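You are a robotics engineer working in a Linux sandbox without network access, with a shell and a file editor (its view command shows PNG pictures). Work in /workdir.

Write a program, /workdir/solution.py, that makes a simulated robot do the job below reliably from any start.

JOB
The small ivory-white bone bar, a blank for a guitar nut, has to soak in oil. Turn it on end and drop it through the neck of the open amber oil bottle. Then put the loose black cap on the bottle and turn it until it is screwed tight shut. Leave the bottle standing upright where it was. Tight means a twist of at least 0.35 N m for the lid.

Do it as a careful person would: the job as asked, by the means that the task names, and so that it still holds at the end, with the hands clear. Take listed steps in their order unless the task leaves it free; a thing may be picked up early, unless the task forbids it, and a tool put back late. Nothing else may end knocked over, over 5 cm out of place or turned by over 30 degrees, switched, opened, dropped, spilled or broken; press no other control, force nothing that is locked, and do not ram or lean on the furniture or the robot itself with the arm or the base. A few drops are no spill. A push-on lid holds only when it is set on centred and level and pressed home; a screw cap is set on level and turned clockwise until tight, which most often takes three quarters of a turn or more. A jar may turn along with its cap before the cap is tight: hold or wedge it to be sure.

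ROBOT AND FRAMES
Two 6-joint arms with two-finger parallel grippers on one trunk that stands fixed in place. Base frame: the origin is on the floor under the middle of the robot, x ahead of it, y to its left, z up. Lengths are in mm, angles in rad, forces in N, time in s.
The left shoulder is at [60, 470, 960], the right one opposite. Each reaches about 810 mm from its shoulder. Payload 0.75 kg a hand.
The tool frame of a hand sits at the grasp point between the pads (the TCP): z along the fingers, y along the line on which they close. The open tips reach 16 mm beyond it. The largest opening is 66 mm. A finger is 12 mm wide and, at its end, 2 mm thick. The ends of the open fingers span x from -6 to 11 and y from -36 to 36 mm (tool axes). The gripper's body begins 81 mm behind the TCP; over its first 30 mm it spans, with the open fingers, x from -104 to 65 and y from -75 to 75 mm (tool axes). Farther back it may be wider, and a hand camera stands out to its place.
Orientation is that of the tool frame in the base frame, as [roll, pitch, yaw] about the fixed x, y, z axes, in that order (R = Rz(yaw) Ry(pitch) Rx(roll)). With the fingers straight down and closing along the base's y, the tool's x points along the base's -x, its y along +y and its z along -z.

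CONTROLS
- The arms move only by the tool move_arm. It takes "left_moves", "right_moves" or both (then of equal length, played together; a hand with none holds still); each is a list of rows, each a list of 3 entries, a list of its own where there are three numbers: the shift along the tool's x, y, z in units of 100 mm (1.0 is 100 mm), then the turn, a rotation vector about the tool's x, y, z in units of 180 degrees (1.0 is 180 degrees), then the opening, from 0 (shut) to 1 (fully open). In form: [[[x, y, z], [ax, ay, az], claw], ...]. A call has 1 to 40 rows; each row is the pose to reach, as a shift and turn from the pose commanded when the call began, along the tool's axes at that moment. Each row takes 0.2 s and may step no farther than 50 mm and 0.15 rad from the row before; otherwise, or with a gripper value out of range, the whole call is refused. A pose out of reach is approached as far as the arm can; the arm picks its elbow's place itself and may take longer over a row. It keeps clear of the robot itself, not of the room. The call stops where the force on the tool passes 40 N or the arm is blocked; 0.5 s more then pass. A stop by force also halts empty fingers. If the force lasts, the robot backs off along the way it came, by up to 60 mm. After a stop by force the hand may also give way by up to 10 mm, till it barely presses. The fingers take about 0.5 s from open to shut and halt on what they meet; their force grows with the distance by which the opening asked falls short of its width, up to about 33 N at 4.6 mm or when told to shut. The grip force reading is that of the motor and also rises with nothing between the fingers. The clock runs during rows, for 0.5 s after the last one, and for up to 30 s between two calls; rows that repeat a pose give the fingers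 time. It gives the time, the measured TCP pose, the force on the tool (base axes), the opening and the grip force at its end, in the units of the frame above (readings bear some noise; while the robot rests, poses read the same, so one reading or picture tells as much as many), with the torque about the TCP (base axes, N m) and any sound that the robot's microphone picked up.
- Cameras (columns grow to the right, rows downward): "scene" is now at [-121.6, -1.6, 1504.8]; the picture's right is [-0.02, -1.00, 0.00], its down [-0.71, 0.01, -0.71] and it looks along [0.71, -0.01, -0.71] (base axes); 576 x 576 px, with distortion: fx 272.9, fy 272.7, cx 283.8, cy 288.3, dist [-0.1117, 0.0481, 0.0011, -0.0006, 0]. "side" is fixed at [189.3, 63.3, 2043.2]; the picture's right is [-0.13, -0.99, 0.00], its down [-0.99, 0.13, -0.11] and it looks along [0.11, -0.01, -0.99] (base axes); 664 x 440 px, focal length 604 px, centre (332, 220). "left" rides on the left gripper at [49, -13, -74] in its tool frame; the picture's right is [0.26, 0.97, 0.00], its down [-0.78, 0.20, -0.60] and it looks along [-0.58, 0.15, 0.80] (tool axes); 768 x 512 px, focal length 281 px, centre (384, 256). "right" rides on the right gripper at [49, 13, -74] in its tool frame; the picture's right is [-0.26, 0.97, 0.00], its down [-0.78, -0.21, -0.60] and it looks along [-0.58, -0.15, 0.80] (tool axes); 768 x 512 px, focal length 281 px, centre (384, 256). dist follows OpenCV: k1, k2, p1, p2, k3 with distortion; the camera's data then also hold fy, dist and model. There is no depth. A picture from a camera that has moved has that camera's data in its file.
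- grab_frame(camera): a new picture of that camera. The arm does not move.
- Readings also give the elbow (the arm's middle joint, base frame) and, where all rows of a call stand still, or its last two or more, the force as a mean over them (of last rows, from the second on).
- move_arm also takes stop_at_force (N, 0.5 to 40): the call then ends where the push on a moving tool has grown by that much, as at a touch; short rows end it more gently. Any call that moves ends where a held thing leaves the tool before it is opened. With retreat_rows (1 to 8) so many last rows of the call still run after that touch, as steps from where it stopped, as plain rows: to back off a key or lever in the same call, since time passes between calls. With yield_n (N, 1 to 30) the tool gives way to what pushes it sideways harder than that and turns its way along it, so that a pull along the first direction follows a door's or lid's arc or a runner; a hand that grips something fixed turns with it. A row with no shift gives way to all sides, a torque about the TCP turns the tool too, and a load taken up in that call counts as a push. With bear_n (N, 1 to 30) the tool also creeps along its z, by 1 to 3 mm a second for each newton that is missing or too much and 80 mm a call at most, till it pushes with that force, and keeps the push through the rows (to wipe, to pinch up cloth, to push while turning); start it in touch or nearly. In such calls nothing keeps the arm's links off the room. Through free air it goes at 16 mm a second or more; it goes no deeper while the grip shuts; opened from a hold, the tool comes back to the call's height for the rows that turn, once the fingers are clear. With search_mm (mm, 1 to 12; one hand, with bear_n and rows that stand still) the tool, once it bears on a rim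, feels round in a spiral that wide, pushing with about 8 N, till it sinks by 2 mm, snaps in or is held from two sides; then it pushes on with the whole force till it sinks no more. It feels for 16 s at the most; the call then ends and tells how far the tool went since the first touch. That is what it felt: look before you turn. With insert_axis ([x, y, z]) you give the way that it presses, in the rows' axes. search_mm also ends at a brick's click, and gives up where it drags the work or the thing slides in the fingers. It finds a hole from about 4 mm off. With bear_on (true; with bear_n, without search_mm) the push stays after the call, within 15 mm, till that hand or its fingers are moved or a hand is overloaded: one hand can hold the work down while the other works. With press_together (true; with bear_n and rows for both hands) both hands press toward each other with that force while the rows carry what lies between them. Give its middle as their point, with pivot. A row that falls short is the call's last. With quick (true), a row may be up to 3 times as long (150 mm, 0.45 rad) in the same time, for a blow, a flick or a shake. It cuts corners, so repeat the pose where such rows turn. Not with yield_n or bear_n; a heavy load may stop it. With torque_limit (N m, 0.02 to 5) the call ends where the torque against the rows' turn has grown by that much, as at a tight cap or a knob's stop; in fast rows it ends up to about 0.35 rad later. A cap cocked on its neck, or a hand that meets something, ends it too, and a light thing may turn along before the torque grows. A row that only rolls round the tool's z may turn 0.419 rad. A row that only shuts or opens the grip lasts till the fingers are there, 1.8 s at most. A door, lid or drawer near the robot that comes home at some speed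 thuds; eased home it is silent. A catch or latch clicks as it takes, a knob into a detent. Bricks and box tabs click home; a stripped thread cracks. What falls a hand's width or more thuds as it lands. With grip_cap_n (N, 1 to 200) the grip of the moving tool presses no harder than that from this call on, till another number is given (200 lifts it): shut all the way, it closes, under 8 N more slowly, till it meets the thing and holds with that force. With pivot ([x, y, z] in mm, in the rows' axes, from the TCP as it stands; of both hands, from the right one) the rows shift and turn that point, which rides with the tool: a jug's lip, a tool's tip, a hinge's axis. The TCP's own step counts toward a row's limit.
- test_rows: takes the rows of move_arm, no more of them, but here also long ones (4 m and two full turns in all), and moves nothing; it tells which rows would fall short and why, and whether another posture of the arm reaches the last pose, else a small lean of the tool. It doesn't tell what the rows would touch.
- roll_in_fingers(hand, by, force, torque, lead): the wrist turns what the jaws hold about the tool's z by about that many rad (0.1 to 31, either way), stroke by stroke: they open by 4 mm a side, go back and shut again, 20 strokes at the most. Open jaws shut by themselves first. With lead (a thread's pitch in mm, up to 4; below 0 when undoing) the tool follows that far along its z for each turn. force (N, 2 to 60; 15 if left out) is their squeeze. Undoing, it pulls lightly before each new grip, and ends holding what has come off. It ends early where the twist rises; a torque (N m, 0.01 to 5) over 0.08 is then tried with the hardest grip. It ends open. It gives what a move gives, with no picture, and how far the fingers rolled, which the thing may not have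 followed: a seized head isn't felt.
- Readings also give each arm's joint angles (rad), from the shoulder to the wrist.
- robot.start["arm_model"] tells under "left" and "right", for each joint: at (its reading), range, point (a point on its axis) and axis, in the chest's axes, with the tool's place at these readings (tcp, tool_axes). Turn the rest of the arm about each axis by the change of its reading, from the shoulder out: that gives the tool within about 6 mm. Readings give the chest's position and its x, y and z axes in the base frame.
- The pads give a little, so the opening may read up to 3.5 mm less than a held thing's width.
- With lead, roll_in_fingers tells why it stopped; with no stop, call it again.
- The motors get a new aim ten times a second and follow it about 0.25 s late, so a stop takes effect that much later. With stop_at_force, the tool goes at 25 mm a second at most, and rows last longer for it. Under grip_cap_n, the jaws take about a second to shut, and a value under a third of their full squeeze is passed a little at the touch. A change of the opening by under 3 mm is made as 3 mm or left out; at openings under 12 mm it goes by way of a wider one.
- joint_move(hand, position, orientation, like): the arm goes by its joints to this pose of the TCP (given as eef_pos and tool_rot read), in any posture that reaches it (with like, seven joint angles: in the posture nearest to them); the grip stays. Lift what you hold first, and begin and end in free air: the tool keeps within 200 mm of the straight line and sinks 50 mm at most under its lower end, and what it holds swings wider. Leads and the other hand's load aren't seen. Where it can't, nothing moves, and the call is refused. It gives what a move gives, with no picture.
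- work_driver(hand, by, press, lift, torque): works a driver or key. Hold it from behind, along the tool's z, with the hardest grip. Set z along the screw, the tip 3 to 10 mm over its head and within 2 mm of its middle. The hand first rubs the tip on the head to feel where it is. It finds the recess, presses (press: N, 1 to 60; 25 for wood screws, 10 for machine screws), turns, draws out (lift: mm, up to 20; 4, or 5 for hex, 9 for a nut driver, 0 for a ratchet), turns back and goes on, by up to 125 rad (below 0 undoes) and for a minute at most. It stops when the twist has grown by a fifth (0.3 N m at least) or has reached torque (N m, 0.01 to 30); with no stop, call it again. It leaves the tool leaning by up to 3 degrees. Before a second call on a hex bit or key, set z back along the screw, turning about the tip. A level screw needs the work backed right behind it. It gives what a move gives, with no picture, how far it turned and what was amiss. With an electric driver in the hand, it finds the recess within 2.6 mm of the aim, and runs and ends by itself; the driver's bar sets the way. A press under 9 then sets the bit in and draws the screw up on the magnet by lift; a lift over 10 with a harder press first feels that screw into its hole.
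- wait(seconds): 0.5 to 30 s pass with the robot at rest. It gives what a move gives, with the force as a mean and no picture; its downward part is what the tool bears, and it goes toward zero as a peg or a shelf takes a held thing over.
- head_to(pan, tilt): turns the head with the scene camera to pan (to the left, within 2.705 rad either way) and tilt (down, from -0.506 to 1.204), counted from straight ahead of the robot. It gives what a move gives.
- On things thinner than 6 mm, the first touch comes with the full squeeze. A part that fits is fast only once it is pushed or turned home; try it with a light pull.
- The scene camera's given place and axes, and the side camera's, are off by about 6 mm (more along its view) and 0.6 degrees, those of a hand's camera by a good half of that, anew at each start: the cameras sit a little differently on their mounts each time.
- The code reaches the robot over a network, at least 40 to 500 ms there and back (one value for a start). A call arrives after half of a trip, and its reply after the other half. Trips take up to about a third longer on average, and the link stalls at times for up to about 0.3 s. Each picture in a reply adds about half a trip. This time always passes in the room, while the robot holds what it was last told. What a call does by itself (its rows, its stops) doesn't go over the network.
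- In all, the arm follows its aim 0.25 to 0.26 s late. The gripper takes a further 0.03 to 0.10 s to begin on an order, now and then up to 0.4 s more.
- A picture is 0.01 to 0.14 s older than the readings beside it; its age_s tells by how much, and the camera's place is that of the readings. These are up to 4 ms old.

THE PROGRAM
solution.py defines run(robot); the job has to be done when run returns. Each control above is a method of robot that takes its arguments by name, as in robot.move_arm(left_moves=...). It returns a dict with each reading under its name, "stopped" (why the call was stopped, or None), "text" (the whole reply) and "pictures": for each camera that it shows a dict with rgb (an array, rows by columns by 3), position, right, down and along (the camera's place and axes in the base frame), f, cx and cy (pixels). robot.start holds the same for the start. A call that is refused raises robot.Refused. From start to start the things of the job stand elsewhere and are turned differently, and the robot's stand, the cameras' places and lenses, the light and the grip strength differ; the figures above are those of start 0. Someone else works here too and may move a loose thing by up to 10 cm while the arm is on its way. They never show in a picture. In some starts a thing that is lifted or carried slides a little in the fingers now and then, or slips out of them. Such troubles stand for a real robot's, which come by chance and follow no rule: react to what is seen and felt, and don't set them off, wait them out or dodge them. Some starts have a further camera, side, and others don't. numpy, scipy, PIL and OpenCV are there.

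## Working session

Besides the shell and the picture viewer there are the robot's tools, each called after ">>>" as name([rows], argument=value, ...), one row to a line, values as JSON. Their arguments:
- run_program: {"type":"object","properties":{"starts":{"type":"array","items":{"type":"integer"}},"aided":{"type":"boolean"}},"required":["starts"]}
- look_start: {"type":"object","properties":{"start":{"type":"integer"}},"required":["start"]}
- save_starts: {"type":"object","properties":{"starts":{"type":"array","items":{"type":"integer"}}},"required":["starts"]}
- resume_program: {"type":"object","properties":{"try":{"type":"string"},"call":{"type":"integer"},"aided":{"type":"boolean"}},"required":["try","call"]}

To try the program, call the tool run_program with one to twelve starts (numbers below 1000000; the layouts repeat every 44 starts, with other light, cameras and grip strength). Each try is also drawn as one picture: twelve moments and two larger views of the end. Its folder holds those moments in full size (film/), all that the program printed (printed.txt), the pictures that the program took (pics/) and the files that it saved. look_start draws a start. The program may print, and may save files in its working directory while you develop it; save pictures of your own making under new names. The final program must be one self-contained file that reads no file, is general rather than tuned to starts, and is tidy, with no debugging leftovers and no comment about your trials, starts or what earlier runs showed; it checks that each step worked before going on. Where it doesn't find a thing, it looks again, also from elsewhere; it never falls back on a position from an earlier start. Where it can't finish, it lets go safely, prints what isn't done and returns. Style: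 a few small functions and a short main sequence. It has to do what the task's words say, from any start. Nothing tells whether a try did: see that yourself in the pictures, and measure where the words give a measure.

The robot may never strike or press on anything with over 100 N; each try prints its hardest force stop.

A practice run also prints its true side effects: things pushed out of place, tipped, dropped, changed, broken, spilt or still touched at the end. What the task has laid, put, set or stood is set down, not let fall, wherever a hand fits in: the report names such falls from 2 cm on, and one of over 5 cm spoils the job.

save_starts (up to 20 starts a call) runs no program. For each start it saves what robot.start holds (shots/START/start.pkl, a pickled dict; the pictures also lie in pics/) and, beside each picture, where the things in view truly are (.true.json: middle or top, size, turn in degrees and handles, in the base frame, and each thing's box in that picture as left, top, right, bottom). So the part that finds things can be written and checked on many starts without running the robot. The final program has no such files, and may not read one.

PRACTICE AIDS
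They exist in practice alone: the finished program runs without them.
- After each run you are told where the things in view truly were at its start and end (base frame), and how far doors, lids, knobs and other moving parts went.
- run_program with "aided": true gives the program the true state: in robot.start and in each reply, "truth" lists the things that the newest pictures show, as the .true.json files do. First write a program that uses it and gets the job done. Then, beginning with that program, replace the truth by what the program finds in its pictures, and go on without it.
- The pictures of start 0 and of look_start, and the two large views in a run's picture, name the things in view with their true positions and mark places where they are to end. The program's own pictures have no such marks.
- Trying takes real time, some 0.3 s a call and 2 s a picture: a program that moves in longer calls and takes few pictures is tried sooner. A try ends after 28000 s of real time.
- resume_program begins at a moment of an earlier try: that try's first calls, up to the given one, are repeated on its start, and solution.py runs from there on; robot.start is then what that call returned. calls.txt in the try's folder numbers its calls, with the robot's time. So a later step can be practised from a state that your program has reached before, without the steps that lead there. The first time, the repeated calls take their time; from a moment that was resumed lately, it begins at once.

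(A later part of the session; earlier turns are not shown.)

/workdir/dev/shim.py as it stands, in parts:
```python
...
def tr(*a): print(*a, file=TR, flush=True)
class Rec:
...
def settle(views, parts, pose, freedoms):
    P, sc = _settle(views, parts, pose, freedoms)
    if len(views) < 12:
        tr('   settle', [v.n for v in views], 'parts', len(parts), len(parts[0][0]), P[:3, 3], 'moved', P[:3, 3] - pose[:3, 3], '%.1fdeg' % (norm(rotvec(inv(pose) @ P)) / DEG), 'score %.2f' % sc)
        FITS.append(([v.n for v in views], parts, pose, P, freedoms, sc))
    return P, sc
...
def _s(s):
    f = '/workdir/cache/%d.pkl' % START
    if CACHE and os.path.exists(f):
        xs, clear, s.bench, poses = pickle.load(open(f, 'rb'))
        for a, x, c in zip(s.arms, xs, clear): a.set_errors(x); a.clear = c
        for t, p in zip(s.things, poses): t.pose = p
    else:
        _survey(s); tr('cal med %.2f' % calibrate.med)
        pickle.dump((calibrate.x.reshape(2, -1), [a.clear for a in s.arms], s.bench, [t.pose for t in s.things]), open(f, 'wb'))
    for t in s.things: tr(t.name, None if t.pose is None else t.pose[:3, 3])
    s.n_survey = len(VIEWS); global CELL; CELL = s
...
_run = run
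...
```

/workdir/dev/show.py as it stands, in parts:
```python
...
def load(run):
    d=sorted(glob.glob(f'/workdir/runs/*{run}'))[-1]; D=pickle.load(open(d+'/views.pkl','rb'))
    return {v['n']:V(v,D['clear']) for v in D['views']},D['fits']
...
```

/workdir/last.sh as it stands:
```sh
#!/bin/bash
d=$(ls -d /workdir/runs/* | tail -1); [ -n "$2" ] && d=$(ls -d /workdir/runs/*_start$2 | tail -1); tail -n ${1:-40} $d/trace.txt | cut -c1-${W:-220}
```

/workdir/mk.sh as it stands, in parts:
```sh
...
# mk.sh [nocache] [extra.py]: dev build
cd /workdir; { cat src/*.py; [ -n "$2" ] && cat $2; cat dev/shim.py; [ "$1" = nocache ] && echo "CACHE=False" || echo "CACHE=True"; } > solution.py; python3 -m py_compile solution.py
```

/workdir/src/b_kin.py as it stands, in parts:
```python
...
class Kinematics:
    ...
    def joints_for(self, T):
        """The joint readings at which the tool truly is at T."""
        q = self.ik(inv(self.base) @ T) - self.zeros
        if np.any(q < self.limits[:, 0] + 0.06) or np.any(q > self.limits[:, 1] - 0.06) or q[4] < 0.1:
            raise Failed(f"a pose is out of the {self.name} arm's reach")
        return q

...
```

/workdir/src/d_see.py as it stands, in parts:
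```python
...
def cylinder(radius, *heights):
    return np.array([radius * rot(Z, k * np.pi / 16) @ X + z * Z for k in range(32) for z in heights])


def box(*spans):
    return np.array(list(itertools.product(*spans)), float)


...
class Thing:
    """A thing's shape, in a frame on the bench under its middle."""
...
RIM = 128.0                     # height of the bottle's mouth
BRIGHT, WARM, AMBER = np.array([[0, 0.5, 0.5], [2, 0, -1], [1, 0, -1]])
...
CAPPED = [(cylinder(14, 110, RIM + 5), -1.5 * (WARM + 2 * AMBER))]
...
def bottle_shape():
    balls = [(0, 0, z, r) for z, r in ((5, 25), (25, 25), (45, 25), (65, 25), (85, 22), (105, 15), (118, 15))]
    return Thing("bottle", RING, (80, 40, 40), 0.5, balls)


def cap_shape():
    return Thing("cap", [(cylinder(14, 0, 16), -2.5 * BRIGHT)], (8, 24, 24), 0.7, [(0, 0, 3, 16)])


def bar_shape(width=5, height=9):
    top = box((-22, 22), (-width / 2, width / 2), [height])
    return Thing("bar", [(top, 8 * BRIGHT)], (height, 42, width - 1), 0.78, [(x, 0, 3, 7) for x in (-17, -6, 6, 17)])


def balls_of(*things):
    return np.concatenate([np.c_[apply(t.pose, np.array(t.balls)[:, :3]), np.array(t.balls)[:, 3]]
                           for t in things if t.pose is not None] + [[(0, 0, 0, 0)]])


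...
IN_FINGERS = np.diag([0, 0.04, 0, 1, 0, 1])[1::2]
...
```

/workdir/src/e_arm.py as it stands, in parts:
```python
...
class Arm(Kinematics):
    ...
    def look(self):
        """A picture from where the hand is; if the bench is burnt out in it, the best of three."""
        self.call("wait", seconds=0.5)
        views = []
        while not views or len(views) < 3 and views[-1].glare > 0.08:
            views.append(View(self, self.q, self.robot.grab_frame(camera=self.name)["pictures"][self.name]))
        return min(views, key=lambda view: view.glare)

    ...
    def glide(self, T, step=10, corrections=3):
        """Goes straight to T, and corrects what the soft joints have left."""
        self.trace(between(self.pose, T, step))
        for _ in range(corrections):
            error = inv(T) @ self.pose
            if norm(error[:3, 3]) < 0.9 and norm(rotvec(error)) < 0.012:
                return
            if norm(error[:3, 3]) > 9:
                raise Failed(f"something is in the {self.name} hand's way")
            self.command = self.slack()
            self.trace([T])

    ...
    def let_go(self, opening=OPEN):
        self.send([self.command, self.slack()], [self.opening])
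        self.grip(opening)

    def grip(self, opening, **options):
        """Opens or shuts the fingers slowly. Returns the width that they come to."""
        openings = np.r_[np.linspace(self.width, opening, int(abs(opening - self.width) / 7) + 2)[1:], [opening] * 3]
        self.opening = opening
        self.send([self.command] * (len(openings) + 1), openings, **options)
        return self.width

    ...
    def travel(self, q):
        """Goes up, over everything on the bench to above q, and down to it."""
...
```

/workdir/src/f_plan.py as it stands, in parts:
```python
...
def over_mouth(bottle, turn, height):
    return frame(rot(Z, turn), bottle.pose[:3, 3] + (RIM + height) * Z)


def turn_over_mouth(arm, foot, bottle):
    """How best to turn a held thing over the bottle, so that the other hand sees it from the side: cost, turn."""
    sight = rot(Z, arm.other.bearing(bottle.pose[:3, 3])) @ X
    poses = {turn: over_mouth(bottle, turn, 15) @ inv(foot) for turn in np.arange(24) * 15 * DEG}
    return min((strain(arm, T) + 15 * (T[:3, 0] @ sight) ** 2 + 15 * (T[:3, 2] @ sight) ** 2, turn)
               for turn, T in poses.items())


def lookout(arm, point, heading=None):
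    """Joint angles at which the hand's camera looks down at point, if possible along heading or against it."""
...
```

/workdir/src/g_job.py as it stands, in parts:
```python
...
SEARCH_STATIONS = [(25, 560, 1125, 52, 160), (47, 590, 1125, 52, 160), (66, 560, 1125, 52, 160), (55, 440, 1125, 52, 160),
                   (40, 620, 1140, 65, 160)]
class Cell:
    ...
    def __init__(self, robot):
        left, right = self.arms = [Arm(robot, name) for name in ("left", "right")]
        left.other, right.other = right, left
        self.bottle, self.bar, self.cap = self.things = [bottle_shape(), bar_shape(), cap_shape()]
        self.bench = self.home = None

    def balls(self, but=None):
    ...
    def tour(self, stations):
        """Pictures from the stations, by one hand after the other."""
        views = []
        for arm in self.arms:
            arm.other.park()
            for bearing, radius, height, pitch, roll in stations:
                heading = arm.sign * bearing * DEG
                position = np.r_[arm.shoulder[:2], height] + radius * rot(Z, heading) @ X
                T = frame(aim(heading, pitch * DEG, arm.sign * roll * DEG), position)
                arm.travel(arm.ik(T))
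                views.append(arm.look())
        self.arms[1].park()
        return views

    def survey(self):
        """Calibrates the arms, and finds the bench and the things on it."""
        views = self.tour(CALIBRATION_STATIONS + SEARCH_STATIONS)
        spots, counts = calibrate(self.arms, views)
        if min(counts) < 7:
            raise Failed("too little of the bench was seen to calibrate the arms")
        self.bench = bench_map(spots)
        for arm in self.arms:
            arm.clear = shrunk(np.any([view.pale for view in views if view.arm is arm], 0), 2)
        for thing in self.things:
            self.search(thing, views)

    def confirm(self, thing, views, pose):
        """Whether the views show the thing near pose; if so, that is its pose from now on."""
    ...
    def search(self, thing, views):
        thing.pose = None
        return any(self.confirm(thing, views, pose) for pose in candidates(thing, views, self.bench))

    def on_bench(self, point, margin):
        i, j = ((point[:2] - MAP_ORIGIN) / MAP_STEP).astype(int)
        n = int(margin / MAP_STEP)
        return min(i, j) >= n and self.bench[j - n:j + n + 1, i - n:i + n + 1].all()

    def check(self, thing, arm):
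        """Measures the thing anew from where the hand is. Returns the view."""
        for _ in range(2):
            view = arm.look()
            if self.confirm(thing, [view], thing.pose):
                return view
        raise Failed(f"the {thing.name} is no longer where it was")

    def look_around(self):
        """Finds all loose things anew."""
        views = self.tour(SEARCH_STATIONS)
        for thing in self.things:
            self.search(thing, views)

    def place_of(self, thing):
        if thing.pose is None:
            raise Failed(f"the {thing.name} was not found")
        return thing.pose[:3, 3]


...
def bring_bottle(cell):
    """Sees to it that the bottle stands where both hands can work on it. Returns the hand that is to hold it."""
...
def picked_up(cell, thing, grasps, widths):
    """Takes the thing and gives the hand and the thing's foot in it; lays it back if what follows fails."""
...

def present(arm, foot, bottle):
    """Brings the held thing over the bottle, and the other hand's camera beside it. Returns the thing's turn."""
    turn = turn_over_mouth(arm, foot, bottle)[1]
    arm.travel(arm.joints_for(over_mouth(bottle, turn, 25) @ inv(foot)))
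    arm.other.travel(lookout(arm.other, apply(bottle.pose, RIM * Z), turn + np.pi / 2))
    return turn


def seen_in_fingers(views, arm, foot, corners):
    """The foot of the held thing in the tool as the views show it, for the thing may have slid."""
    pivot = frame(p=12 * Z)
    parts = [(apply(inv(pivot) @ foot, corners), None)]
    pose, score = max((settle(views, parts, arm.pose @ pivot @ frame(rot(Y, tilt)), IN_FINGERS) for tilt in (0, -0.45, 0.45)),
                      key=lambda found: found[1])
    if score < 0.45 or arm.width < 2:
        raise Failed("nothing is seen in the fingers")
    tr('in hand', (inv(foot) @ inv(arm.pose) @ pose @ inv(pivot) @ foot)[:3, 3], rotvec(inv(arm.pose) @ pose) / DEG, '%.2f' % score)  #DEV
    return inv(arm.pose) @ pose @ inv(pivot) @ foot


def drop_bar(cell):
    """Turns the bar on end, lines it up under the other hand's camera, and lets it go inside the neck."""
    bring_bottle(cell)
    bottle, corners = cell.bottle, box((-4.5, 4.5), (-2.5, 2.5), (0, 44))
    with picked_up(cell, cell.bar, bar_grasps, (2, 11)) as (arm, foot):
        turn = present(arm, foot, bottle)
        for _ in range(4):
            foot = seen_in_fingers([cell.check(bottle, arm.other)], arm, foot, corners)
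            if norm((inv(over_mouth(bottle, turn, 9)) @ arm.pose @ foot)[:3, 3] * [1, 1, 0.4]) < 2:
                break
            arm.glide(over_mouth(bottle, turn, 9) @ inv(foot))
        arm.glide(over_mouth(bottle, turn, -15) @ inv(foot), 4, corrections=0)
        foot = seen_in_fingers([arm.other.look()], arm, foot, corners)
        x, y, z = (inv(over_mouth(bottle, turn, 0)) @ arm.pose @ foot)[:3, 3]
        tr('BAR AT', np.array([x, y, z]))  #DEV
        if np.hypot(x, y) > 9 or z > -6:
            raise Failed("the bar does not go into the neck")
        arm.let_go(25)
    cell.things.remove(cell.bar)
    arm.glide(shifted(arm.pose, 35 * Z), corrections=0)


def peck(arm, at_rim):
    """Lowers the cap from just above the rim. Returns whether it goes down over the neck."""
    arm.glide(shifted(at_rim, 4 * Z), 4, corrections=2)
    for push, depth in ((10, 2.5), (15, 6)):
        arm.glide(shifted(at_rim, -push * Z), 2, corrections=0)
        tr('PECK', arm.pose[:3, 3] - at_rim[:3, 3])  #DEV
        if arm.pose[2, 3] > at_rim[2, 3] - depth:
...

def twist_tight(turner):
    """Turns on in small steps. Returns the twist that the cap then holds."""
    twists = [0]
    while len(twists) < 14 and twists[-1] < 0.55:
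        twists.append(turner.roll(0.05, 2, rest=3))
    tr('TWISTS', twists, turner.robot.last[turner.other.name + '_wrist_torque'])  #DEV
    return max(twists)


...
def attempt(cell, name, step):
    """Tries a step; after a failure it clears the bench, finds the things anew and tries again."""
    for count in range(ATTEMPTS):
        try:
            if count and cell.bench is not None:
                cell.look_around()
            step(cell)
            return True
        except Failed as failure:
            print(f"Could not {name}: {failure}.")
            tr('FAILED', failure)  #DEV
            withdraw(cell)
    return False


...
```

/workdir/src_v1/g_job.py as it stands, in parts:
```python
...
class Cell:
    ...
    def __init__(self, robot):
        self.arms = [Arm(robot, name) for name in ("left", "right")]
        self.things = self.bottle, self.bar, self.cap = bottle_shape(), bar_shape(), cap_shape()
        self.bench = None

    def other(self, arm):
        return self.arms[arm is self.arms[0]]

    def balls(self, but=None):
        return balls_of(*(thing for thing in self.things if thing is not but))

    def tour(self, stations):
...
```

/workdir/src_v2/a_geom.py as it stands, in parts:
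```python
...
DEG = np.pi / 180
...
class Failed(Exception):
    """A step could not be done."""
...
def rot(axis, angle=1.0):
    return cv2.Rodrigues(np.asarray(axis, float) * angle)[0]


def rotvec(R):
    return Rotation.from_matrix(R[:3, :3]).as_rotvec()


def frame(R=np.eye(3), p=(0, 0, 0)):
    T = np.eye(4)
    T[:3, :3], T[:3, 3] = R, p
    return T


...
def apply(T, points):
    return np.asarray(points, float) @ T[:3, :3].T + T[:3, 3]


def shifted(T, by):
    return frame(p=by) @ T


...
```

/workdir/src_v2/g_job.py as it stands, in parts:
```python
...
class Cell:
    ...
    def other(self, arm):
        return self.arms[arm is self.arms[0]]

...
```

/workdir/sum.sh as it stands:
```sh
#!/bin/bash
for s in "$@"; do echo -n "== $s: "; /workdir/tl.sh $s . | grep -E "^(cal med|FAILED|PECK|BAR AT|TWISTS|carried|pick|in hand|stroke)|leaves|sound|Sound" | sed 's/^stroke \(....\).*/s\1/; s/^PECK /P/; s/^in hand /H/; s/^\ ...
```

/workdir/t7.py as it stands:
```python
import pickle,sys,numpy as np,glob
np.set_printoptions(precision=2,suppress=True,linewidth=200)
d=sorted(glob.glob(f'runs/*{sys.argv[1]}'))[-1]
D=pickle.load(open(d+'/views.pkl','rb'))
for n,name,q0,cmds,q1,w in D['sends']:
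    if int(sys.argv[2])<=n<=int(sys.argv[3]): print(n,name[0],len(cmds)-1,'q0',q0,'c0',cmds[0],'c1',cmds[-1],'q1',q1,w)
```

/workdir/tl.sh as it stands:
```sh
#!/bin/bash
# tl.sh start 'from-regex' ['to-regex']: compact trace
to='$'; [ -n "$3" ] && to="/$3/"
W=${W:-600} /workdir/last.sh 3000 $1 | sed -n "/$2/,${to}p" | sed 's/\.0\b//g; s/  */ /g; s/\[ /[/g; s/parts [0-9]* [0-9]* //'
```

```bash
cd /workdir; ./sum.sh 12 1 2; cat > ctx.sh <<'E'
#!/bin/bash
# ctx.sh start n: n lines before each failure
W=190 /workdir/tl.sh $1 . | grep -v joint_move | sed 's/ y[-0-9]* t/ t/g; s/ 900. \]/]/; s/0.0deg //' | grep -B$2 FAILED
E
chmod +x ctx.sh; ./ctx.sh 12 7; ./ctx.sh 1 13
```

```text
== 12: FAILED something is in the left hand's way|carried [1.4 1.9 1.7] 45.9|pick bar left pitch 26|H[-2.3 0. -0.1] [0. 2.3 0. ] 0.82|H[0.4 -0. -0.3] [-0. -0.7 0. ] 0.78|H[-0.1 -0. 1.1] [0. 0.5 -0. ] 0.71|BAR AT [0.8 -1.1 -15. ]|pick cap right pitch 24|H[0.6 -0. -0.4] [-0. 4.9 0. ] 0.87|P[0.2 -0.3 -7.7]|P[1.8 0.7 -9. ]|s1.79|s1.79|s1.79|s1.23|TWISTS [0, 0.59] [-0.12, 0.19, -0.37]|carried [-1.2 -4.1 5.6] 46.9|
== 1: carried [-0.5 0.3 3.4] 46|pick bar left pitch 18|FAILED the bar is not in the fingers|pick bar left pitch 26|H[0.1 -0. 1.6] [0. 0.7 -0. ] 0.84|H[0. 0. -0.1] [-0. -0.2 0. ] 0.84|H[0. -0. -3.9] [0. -0.6 0. ] 0.83|BAR AT [-4.4 0.5 -4. ]|FAILED the bar does not go into the neck|pick bar left pitch 26|H[-6. 0. 0.1] [0. 7.8 0. ] 0.84|H[-0.1 0. -0. ] [0. -0.5 0. ] 0.83|H[-0.3 0. -0.3] [-0. 0. 0.] 0.78|BAR AT [-0.9 -0.3 -14.3]|pick cap right pitch 16|H[-1. 0. 0.1] [-0. 3.3 -0. ] 0.89|P[-0.2 -0.8 -7.7]|P[1.4 0.1 -8.9]|s1.78|s1.79|s1.14|TWISTS [0, 0.49, 0.56] [0.19, 0.19, -0.23]|carried [0.3 -1.6 8.3] 47.3|
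== 2: carried [-2.3 -0.5 3.7] 45.9|pick bar left pitch 10|H[-0.4 0. 0.8] [0. 0.6 0. ] 0.79|H[0.2 -0. 0. ] [0. 0.2 -0. ] 0.79|H[0.1 -0. 2.1] [-0. -0.3 -0. ] 0.72|BAR AT [-0.9 1.2 -7.4]|pick cap right pitch 32|H[0.6 0. -0.5] [-0. 1.7 0. ] 0.78|P[2.1 2.5 0.8]|P[2.9 2.9 0.7]|P[2.9 3. 0.7]|P[2.9 3. 0.7]|H[-0.7 -0. 0.3] [-0. 1.8 -0. ] 0.73|P[-0.3 -0.3 -8.7]|P[1.4 0.5 -9.1]|s1.78|s1.78|s0.89|TWISTS [0, 0.49, 0.41, 0.47, 0.55] [0.09, 0.19, -0.53]|carried [-0.3 -2. 4.3] 45.9|
 settle [12] [559.4 154.5] moved [-0.4 -0.6 0. ] score 0.65
#16(4) 35s l glide [556. 155.4 961.4] err [0.4 0.8 -0.7] 0.2deg wd420 F[3. -2. 3.]
#17(1) 39s l grip 0 -> 46.2 30.3N
#18(1) 41s l glide [556. 156.6 972. ] err [-1.3 0.5 -9.3] 1.2deg wd422 F[0. -3. -9.]
#19(1) 42s l glide [554.8 157.1 956. ] err [-0.1 -0.7 3.5] 0.6deg wd420 F[1. 1. 6.]
#21(1) 46s l grip 66 -> 65.9 0.1N
#22(1) 48s l glide [505.4 168.8 981.4] err [0.7 0.5 -2.8] 0.1deg wd379 F[13. -10. -5.]
FAILED something is in the left hand's way
carried [-0.5 0.3 3.4] 46
 truth #23 blank [386, 63, 904] t0 bottle [305, -146, 979] t1 lid [460, -120, 908] t0
#24(1) 51s l glide [299.4 -146.4 956. ] err [0.2 -0.6 6.6] 0.7deg wd490 F[2. -6. 5.]
#26(1) 54s l grip 66 -> 66 0.1N
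#27(1) 56s l glide [295.8 -95.4 981.6] err [-0.1 -1.3 7.8] 1.2deg wd448 F[8. -18. -4.]
pick bar left pitch 18
#30(3) 65s l travel [372. 71. 962.] q[1. 0.3 1.5 -0.1 1. 0.2] err [2.1 2. 3.8]
 truth #32 blank [386, 63, 904] t0 bottle [306, -148, 964] t0 lid [460, -120, 908] t0
 settle [32] [380.4 60.2] moved [-0.8 0.6 0. ] 0.3deg score 0.99
#34(2) 69s l glide [369.2 69.9 928.1] err [-1.4 0.3 -2.2] 0.6deg wd472 F[-3. 6. 2.]
#37(3) 72s l glide [369.2 69.9 918.1] err [-0.4 -0.2 -0.1] 0.2deg wd469 F[11. -17. -1.]
#38(1) 77s l grip 0 -> 0 26.3N
#39(1) 78s l grip 0 -> 0 26.1N
FAILED the bar is not in the fingers
--
#115(1) 212s l glide [292.6 -138.5 1051.3] err [1.4 -2.7 14.5] 1.6deg wd509 F[1. -10. 10.]
 truth #117 blank [307, -152, 1050] t92 bottle [307, -148, 964] t1 lid [460, -120, 908] t0
 settle [117] [299.5 -151.1 1056.9] moved [0.2 -0.4 -3.8] 0.3deg score 0.83
 settle [117] [299.5 -151.1 1056.9] moved [0.2 -0.4 -3.8] 25.2deg score 0.83
 settle [117] [299.3 -150.9 1060.3] moved [0.1 -0.1 -0.5] 25.6deg score 0.82
in hand [0. -0. -3.9] [0. -0.6 0. ] 0.83
BAR AT [-4.4 0.5 -4. ]
#118(1) 215s l grip 0 -> 3.8 33.3N
#119(1) 216s l glide [293.6 -141.4 1090.8] err [-0.6 0. 1.5] 0.3deg wd522 F[-0. 2. -10.]
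#123(4) 230s r travel [294. -473. 1160.] q[0. -0.3 1.6 0. 1.9 0. ] err [-0.2 0.3 0.5]
#129(5) 245s l travel [326. -10. 962.] q[1.1 0.4 1.4 -0.2 0.9 0.2] err [1.3 -0.3 3.6]
#131(2) 247s l glide [324.4 -9.4 933. ] err [1.1 -1.2 0.4] 0.3deg wd485 F[2. -1. 3.]
#132(1) 248s l glide [324.4 -9.4 916. ] err [0.4 -3. 2.4] 0.4deg wd480 F[4. -9. 12.]
FAILED the bar does not go into the neck
```

```bash
cd /workdir; W=190 ./tl.sh 1 'pick bar left pitch 26' 'BAR AT' | grep -v "joint_move" | sed 's/ lid.*//' | uniq | tail -22 | grep -v 'score 0.8[0-9]$' ; W=190 ./tl.sh 2 'pick bar' 'BAR AT' | grep -E 'glide|truth' | tail -5 | sed 's/ lid.*//'; python3 dev/show.py 024_start1 4 250 106:40:'(300,-151,1035)' 113:40:'(300,-151,1035)' 117:40:'(300,-151,1035)' 32 2>&1 | tail -1
```

```text
#193(5) 362s l travel [294. -139. 1089.] q[1.3 0.4 1.2 -0.6 0.4 -2.6] err [0.1 0.5 -2.2]
#197(4) 375s r travel [205. -227. 1099.] q[1.5 -0.8 2.4 -0.9 0.9 -2.3] err [0.3 -0.9 1. ]
 truth #199 blank [308, -153, 1072] y-58 t97 bottle [306, -148, 964] y2 t0
 settle [199] [299.3 -150.7 900. ] moved [-1.2 0.6 0. ] 0.0deg score 0.91
 settle [199] [300.1 -153.7 1082.3] moved [1.9 -3.2 -0.2] 27.5deg score 0.59
in hand [-6. 0. 0.1] [0. 7.8 0. ] 0.84
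#203(4) 380s l glide [292.1 -138.3 1077.2] err [-1.2 -0.6 2.7] 0.4deg wd538 F[6. -19. 3.]
 truth #205 blank [305, -149, 1062] y108 t90 bottle [306, -148, 964] y2 t0
 settle [205] [299.4 -150.7 900. ] moved [0.1 0. 0. ] 0.0deg score 0.91
in hand [-0.1 0. -0. ] [0. -0.5 0. ] 0.83
#206(1) 384s l glide [292.1 -137.9 1053.1] err [0.6 -0.3 1.6] 0.3deg wd527 F[1. -6. 7.]
 truth #208 blank [306, -149, 1036] y103 t90 bottle [306, -148, 964] y2 t0
 settle [208] [297.7 -147.2 1047.3] moved [0.2 -0.3 -0.3] 0.0deg score 0.78
 settle [208] [297.8 -147.4 1044. ] moved [0.2 -0.4 -3.6] 25.3deg score 0.74
 settle [208] [297.8 -147.3 1044. ] moved [0.2 -0.3 -3.6] 26.2deg score 0.74
in hand [-0.3 0. -0.3] [-0. 0. 0.] 0.78
BAR AT [-0.9 -0.3 -14.3]
 truth #50 blank [295, -158, 1071] y-150 t90 bottle [296, -156, 964] y-100 t0
#54(4) 114s l glide [287.8 -143.4 1071.9] err [-0. -0.1 -0.4] 0.1deg wd505 F[0. -2. -9.]
 truth #56 blank [296, -157, 1059] y166 t90 bottle [296, -156, 964] y-100 t0
#57(1) 118s l glide [288.2 -143.4 1048. ] err [-0. -1.2 6. ] 0.8deg wd499 F[2. -2. 6.]
 truth #59 blank [296, -158, 1040] y-142 t90 bottle [296, -156, 964] y-100 t0
KeyError: 106
```

```bash
cd /workdir; W=190 ./tl.sh 1 'pick bar left pitch 26' 'BAR AT' | grep -v "joint_move" | sed 's/ lid.*//' | head -32 | grep -vE 'deg score 0.[0-9]*$' | head -18; python3 dev/show.py 024_start1 4 250 114:40:'(300,-151,1035)' 117:40:'(300,-151,1035)' 208:40:'(300,-151,1035)' 32 2>&1 | tail -1
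```

```text
pick bar left pitch 26
#88(2) 166s l travel [326. -9. 960.] q[1.1 0.4 1.4 -0.2 0.9 0.1] err [0.6 0.2 1.6]
 truth #90 blank [340, -19, 904] y-53 t0 bottle [306, -148, 964] y2 t0
#92(2) 169s l glide [324.4 -9.4 928. ] err [0.2 -0.4 -0.1] 0.2deg wd484 F[3. -2. 4.]
#95(3) 172s l glide [324.4 -9.4 918. ] err [-0.6 -0.1 0.5] 0.1deg wd481 F[9. -20. 1.]
#96(1) 177s l grip 0 -> 4.3 11.0N
#97(1) 179s l grip 0 -> 4.3 11.6N
#98(1) 181s l glide [324.4 -9.4 958. ] err [-1.9 2.4 -5.1] 0.6deg wd494 F[-1. 3. -9.]
#102(4) 190s l travel [293. -136. 1088.] q[1.3 0.4 1.2 -0.6 0.4 -2.6] err [-0.4 2.6 -4.2]
#106(4) 204s r travel [204. -225. 1099.] q[1.5 -0.8 2.4 -0.9 0.9 -2.3] err [-1.2 0.5 1.2]
 truth #108 blank [307, -147, 1070] y79 t90 bottle [306, -148, 964] y2 t0
in hand [0.1 -0. 1.6] [0. 0.7 -0. ] 0.84
#112(4) 208s l glide [292.7 -138.5 1075.2] err [-1. -1.6 0.9] 0.5deg wd518 F[2. -10. -3.]
 truth #114 blank [306, -149, 1062] y61 t90 bottle [306, -148, 964] y2 t0
in hand [0. 0. -0.1] [-0. -0.2 0. ] 0.84
#115(1) 212s l glide [292.6 -138.5 1051.3] err [1.4 -2.7 14.5] 1.6deg wd509 F[1. -10. 10.]
 truth #117 blank [307, -152, 1050] y-66 t92 bottle [307, -148, 964] y2 t1
in hand [0. -0. -3.9] [0. -0.6 0. ] 0.83
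```

View /workdir/pics/m.png

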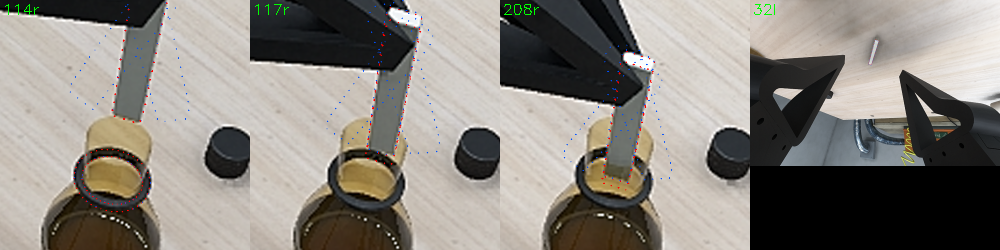

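```bash
cd /workdir; python3 t7.py 024_start1 95 100 | awk '{print $1,$3,$NF}' | tr '\n' ';'; echo; for s in 12 1 2; do ./tl.sh $s . | grep -A1 -E 'grip 0 -> .* (1?[0-9]|2[0-4])\.?[0-9]?N' | grep grip | tr '\n' ';'; echo; W=150 ./tl.sh $s 'pick cap' 'grip 45' | grep -E 'settle .* 900. \]|truth|PECK|glide' | sed 's/blank.*bottle/b/; s/0.0deg//; s/ y[-0-9]* t/ t/g; s/ wd.*//' | tail -n +7 | head -12; done
```

```text
95 1 65.9;96 13 4.3;97 4 4.3;98 4 3.8;99 8 3.8;100 20 3.8;
#103(1) 231s l grip 0 -> 4.6 5.5N;#104(1) 233s l grip 0 -> 4.6 5.6N;#142(1) 323s r grip 0 -> 27 6.4N;#143(1) 326s r grip 0 -> 26.4 29.4N;
 truth #154 b [308, -148, 964] t0 lid [308, -147, 1053] t0
 settle [154] [303. -146.3 900. ] moved [2.1 1.1 0. ]  score 0.81
 truth #156 b [308, -148, 964] t0 lid [308, -148, 1053] t0
 settle [156] [302.1 -147.5 900. ] moved [-0.9 -1.1 0. ]  score 0.86
#159(3) 357s r glide [298.1 -148.5 1051.6] err [-0.7 -0.7 -1.3] 0.4deg
#160(1) 360s r glide [298.1 -148.5 1037.6] err [0.2 -0.3 2.3] 0.5deg
PECK [0.2 -0.3 -7.7]
#161(1) 362s r glide [298.1 -148.5 1032.6] err [1.8 0.7 6. ] 1.3deg
PECK [1.8 0.7 -9. ]
#96(1) 177s l grip 0 -> 4.3 11.0N;#97(1) 179s l grip 0 -> 4.3 11.6N;#186(1) 345s l grip 0 -> 4.7 5.7N;#187(1) 346s l grip 0 -> 4.7 5.4N;#225(1) 431s r grip 0 -> 26.6 7.0N;#226(1) 433s r grip 0 -> 26.2 30.6N;
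 truth #237 b [306, -148, 964] t0 lid [304, -148, 1053] t0
 settle [237] [300.7 -151. 900. ] moved [1.3 -0.2 0. ]  score 0.95
 truth #239 b [306, -148, 964] t0 lid [304, -148, 1053] t0
 settle [239] [300.7 -150.1 900. ] moved [0. 0.8 0. ]  score 0.71
#241(2) 458s r glide [300.6 -150.1 1050.6] err [0.5 -0.5 0.3] 0.1deg
#242(1) 460s r glide [300.6 -150.1 1036.6] err [-0.2 -0.8 2.3] 0.5deg
PECK [-0.2 -0.8 -7.7]
#243(1) 461s r glide [300.6 -150.1 1031.6] err [1.4 0.1 6.1] 1.1deg
PECK [1.4 0.1 -8.9]
#39(1) 85s l grip 0 -> 4.6 6.5N;#40(1) 87s l grip 0 -> 3.8 30.5N;#79(1) 162s r grip 0 -> 27.3 4.7N;#80(1) 164s r grip 0 -> 26.5 29.2N;
 truth #91 b [296, -156, 964] t0 lid [296, -156, 1053] t0
 settle [91] [297.9 -151. 900. ] moved [0.5 1.5 0. ]  score 0.73
 truth #93 b [296, -156, 964] t0 lid [296, -156, 1053] t0
 settle [93] [298. -151.2 900. ] moved [0.1 -0.2 0. ]  score 0.86
#94(1) 191s r glide [294.3 -152.2 1050.7] err [-0.1 0.4 0.6] 0.1deg
#95(1) 194s r glide [294.3 -152.2 1036.7] err [2.1 2.5 10.8] 1.8deg
PECK [2.1 2.5 0.8]
#97(2) 196s r glide [293.9 -151.8 1050.7] err [-0.3 -0.5 -0.4] 0.1deg
#98(1) 198s r glide [293.9 -151.8 1036.7] err [2.9 2.9 10.7] 1.6deg
PECK [2.9 2.9 0.7]
#99(1) 199s r glide [294.4 -153. 1050.7] err [0.3 -0.2 -0.8] 0.1deg
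#100(1) 201s r glide [294.4 -153. 1036.7] err [2.9 3. 10.7] 1.8deg
```

```bash
cd /workdir; cat > solution.py <<'E'
import numpy as np, cv2
def run(robot):
    ims=[]
    def snap(t):
        o=robot.grab_frame(camera='left'); im=o['pictures']['left']['rgb'][30:330,230:530]
        im=cv2.resize(im,(250,250),interpolation=cv2.INTER_CUBIC); cv2.putText(im,t,(2,14),0,.5,(0,255,0)); ims.append(im)
    snap('open')
    for ws in ((59,53,46,40),(33,26,20),(13,7,0,0,0,0)):
        o=robot.move_arm(left_moves=[[[0,0,0],[0,0,0],w/66] for w in ws],grip_cap_n=5)
        snap('%.1f'%(o['left_gripper_width']))
    cv2.imwrite('/workdir/pics/m.png',np.hstack(ims)[...,::-1])
E
```

```text
(no output)
```

>>> resume_program(try="024_start1", call=37)

```text
start 1: the program ran to its end; ended at 78 s after 7 calls; force stops 0; side effects: oil bottle was pushed out of place; picture: runs/025_start1/film.png
truly, at the start (base frame, mm): bone nut blank middle [386.0, 63.0, 904.0], turned -40.0 degrees; fretboard oil bottle middle [473.0, 5.0, 964.0], turned 22.0 degrees; mahogany offcut middle [310.0, 488.0, 933.0], turned -135.0 degrees; blue pencil middle [446.0, 407.0, 906.0], turned -162.0 degrees; inner handscrew handle middle [495.0, 457.0, 927.0], turned to -0.0 degrees (shut 0.0, open 360.0); spiral notepad middle [491.0, 515.0, 905.0], turned -156.0 degrees; fret spacing card middle [399.0, 298.0, 902.0], turned -152.0 degrees; loose ebony fretboard middle [481.0, 602.0, 912.0], turned -177.0 degrees; blue masking tape roll middle [551.0, 372.0, 971.0], turned -90.0 degrees; wooden handscrew clamp middle [533.0, 414.0, 925.0], turned -153.0 degrees; green bench mat middle [466.0, 617.0, 901.0], turned -90.0 degrees; small glue bottle middle [492.0, 644.0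, 911.0], turned -178.0 degrees; handscrew jaw middle [569.0, 376.0, 925.0], turned to -0.0 degrees (shut -12.0, open 38.0); guitar neck middle [344.0, 786.0, 976.0], turned 18.0 degrees; outer handscrew handle middle [577.0, 295.0, 926.0], turned to -0.0 degrees (shut 0.0, open 360.0); black eraser middle [583.0, 654.0, 914.0], turned -84.0 degrees
truly, at the end (base frame, mm): bone nut blank middle [340.0, -19.0, 904.0], turned -53.0 degrees; fretboard oil bottle middle [306.0, -148.0, 964.0], turned 2.0 degrees; lid middle [460.0, -120.0, 908.0], turned -90.0 degrees; fret spacing card middle [399.0, 298.0, 902.0], turned -152.0 degrees; blue bar clamp pad middle [241.0, 4.0, 747.0], slid to -0.0 (shut 0.0, open 25.0); blue bar clamp jaw middle [240.0, -35.0, 734.0], slid to 0.0 (shut 0.0, open 420.0); blue bar clamp middle [240.0, 90.0, 734.0], turned -90.0 degrees; blue bar clamp handle middle [241.0, -92.0, 747.0], turned to -0.0 degrees (shut 0.0, open 360.0); outer handscrew handle middle [577.0, 295.0, 926.0], turned to -0.0 degrees (shut 0.0, open 360.0); blue pencil middle [446.0, 407.0, 906.0], turned -162.0 degrees; blue masking tape roll middle [551.0, 372.0, 971.0], turned -90.0 degrees; handscrew jaw middle [569.0, 376.0, 925.0], turned to -0.0 degrees (shut -12.0, open 38.0); wooden handscrew clamp middle [533.0, 414.0, 925.0], turned -153.0 degrees; grey bar clamp middle [230.0, 70.0, 595.0], turned -90.0 degrees; mahogany offcut middle [310.0, 488.0, 933.0], turned -135.0 degrees
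truly, parts that move: inner handscrew handle turns from 0 (shut) to 360 (open) degrees: -0 at the start, -0 to -0 on the way, -0 at the end; handscrew jaw turns from -12 (shut) to 38 (open) degrees: -0 at the start, -0 to -0 on the way, -0 at the end; outer handscrew handle turns from 0 (shut) to 360 (open) degrees: -0 at the start, -0 to -0 on the way, -0 at the end; blue bar clamp pad slides from 0 (shut) to 25 (open) mm: -0 at the start, -0 to -0 on the way, -0 at the end; blue bar clamp jaw slides from 0 (shut) to 420 (open) mm: 0 at the start, 0 to 0 on the way, 0 at the end; blue bar clamp handle turns from 0 (shut) to 360 (open) degrees: -0 at the start, -0 to -0 on the way, -0 at the end
```

View /workdir/pics/m.png

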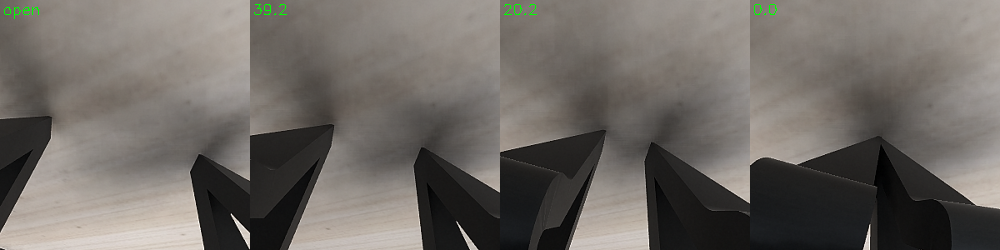

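```bash
cd /workdir; cat > dev/ed.py <<'E'
def sub(f,a,b,n=1):
    f='/workdir/'+f; s=open(f).read(); assert s.count(a)>=1,(f,a); s=s.replace(a,b) if n==0 else s.replace(a,b,n); open(f,'w').write(s)
def span(f,a,b,new):
    f='/workdir/'+f; s=open(f).read(); i=s.index(a); j=s.index(b,i) if b else len(s); open(f,'w').write(s[:i]+new+s[j:])
E
python3 - <<'E'
import sys; sys.path.insert(0,'dev')
from ed import *
f='src/e_arm.py'
sub(f,'norm(error[:3, 3]) > 9','norm(error[:3, 3]) > 13')
sub(f,'''        openings = np.r_[np.linspace(self.width, opening, int(abs(opening - self.width) / 7) + 2)[1:], [opening] * 3]
''','''        steps = int(abs(opening - self.opening) / 7)
        openings = np.r_[np.linspace(self.width, opening, steps + 1)[1:], [opening] * 4]
''')
f='src/d_see.py'
span(f,'def bar_shape','def balls_of','''def bar_shape(height=9):
    """The bar lying on its narrow side, 9 high, or on its broad side, 5 high."""
    width = 14 - height
    top = box((-22, 22), (-width / 2, width / 2), [height])
    return Thing("bar", [(top, 8 * BRIGHT)], (height, 42, width - 1), 0.78, [(x, 0, 3, 7) for x in (-17, -6, 6, 17)])


''')
f='src/g_job.py'
sub(f,'''        self.bottle, self.bar, self.cap = self.things = [bottle_shape(), bar_shape(), cap_shape()]
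        self.bench = self.home = None
''','''        self.bottle, self.bar, self.cap = bottle_shape(), bar_shape(), cap_shape()
        self.bench = self.home = None
        self.swings = itertools.cycle((0, 6, -6))

    @property
    def things(self):
        """The things that are still loose on the bench."""
        return [thing for thing in (self.bottle, self.bar, self.cap) if thing]
''')
sub(f,'''        """Pictures from the stations, by one hand after the other."""
        views = []
''','''        """Pictures from the stations, by one hand after the other; each tour is swung a little to another side."""
        views, swing = [], next(self.swings)
''')
sub(f,'heading = arm.sign * bearing * DEG','heading = arm.sign * (bearing + swing) * DEG')
sub(f,'''        for thing in self.things:
            self.search(thing, views)

    def confirm''','''        self.search_all(views)

    def confirm''')
sub(f,'''    def on_bench(self''','''    def search_all(self, views):
        for thing in self.things:
            if not self.search(thing, views) and thing is self.bar:
                self.bar = bar_shape(14 - thing.patch[0])
                self.search(self.bar, views)

    def on_bench(self''')
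span(f,'    def look_around','    def place_of','')
sub(f,'cell.look_around()','cell.search_all(cell.tour(SEARCH_STATIONS))')
span(f,'def present','def twist_tight','''def seen_in_fingers(views, arm, foot, corners):
    """The foot of the held thing in the tool as the views show it, for the thing may have slid."""
    pivot = frame(p=12 * Z)
    parts = [(apply(inv(pivot) @ foot, corners), None)]
    pose, score = max((settle(views, parts, arm.pose @ pivot @ frame(rot(Y, tilt)), IN_FINGERS) for tilt in (0, -0.45, 0.45)),
                      key=lambda found: found[1])
    if score < 0.45 or arm.width < 2:
        raise Failed("nothing is seen in the fingers")
    tr('in hand', (inv(foot) @ inv(arm.pose) @ pose @ inv(pivot) @ foot)[:3:2, 3], '%.0fd %.2f' % (rotvec(inv(arm.pose) @ pose)[1] / DEG, score))  #DEV
    return inv(arm.pose) @ pose @ inv(pivot) @ foot


def peck(arm, at_rim):
    """Lowers the hand from just above at_rim. Returns whether it sinks well below."""
    arm.glide(shifted(at_rim, 4 * Z), 4, corrections=2)
    for push, depth in ((10, 2.5), (15, 6)):
        arm.glide(shifted(at_rim, -push * Z), 2, corrections=0)
        tr('PECK', (arm.pose[:3, 3] - at_rim[:3, 3]).round())  #DEV
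        if arm.pose[2, 3] > at_rim[2, 3] - depth:
            return False
    return True


def lower_onto_neck(cell, arm, foot, corners):
    """Lines the held thing up with the neck under both hands' cameras, and lowers it. Returns its foot in the tool.

    Where it meets the rim, it is lifted and tried again a little to one side.
    """
    bottle, watcher = cell.bottle, arm.other
    turn = turn_over_mouth(arm, foot, bottle)[1]
    arm.travel(arm.joints_for(over_mouth(bottle, turn, 25) @ inv(foot)))
    watcher.travel(lookout(watcher, apply(bottle.pose, RIM * Z), turn + np.pi / 2))
    for k in range(18):
        if k % 3 == 0:
            arm.glide(over_mouth(bottle, turn, 18) @ inv(foot), corrections=0)
            foot = seen_in_fingers(cell.check(bottle, watcher, arm), arm, foot, corners)
        if peck(arm, shifted(over_mouth(bottle, turn, 0) @ inv(foot), 0.6 * np.sqrt(k) * rot(Z, 2.4 * k) @ X)):
            return foot
    raise Failed("it keeps meeting the bottle's rim")


def drop_bar(cell):
    """Turns the bar on end, and lets it go when its foot is seen inside the neck."""
    bring_bottle(cell)
    height, width = cell.bar.patch[0], 14 - cell.bar.patch[0]
    corners = box((-height / 2, height / 2), (-width / 2, width / 2), (0, 44))
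    with picked_up(cell, cell.bar, bar_grasps, (2, 11)) as (arm, foot):
        foot = lower_onto_neck(cell, arm, foot, corners)
        x, y, z = (inv(cell.bottle.pose) @ arm.pose @ seen_in_fingers([arm.other.look()], arm, foot, corners))[:3, 3]
        tr('BAR AT', np.array([x, y, z - RIM]))  #DEV
        if np.hypot(x, y) > 7 or z > RIM - 4:
            raise Failed("the bar is not inside the neck")
        arm.let_go(25)
    cell.bar = None
    arm.glide(shifted(arm.pose, 35 * Z), corrections=0)


def set_cap(cell):
    """Sets the cap level onto the neck."""
    bring_bottle(cell)
    with picked_up(cell, cell.cap, cap_grasps, (24, 29)) as (arm, foot):
        lower_onto_neck(cell, arm, foot, cylinder(14, 0, 16))
        arm.let_go(45)
    cell.cap, cell.bottle.parts, cell.bottle.least = None, CAPPED, 0.3
    arm.glide(shifted(arm.pose, 40 * Z), corrections=0)


''')
span(f,'    def check(self','    def place_of','''    def check(self, thing, *arms):
        """Measures the thing anew from where these hands are. Returns their views."""
        for _ in range(2):
            views = [arm.look() for arm in arms]
            if self.confirm(thing, views, thing.pose):
                return views
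        raise Failed(f"the {thing.name} is no longer where it was")

''')
sub('dev/shim.py',"        for t, p in zip(s.things, poses): t.pose = p","        next(s.swings)\n        for t, p in zip(s.things, poses): t.pose = p")
sub('dev/shim.py',"    if len(views) < 12:","    if len(views) < 12 and (len(views) > 2 or freedoms is not IN_FINGERS or sc < 0):")
sub('dev/shim.py',"        FITS.append(","    if len(views) < 12:\n        FITS.append(")
sub('dev/shim.py',"def run(robot):\n    try: _run(Rec(robot))\n    finally:\n","def run(robot):\n    t0 = time.time()\n    try: _run(Rec(robot))\n    finally:\n        tr('real %.0f' % (time.time() - t0))\n")
sub('sum.sh','|stroke)','|stroke|real)')
E
./mk.sh c; python3 - <<'E'
import sys; sys.path.insert(0,'/workdir/dev')
from off import *
import os
print([ (s,'side' in pickle.load(open(f'/workdir/shots/{s}/start.pkl','rb'))['pictures']) for s in range(3)])
E
```

```text
[(0, True), (1, True), (2, True)]
```

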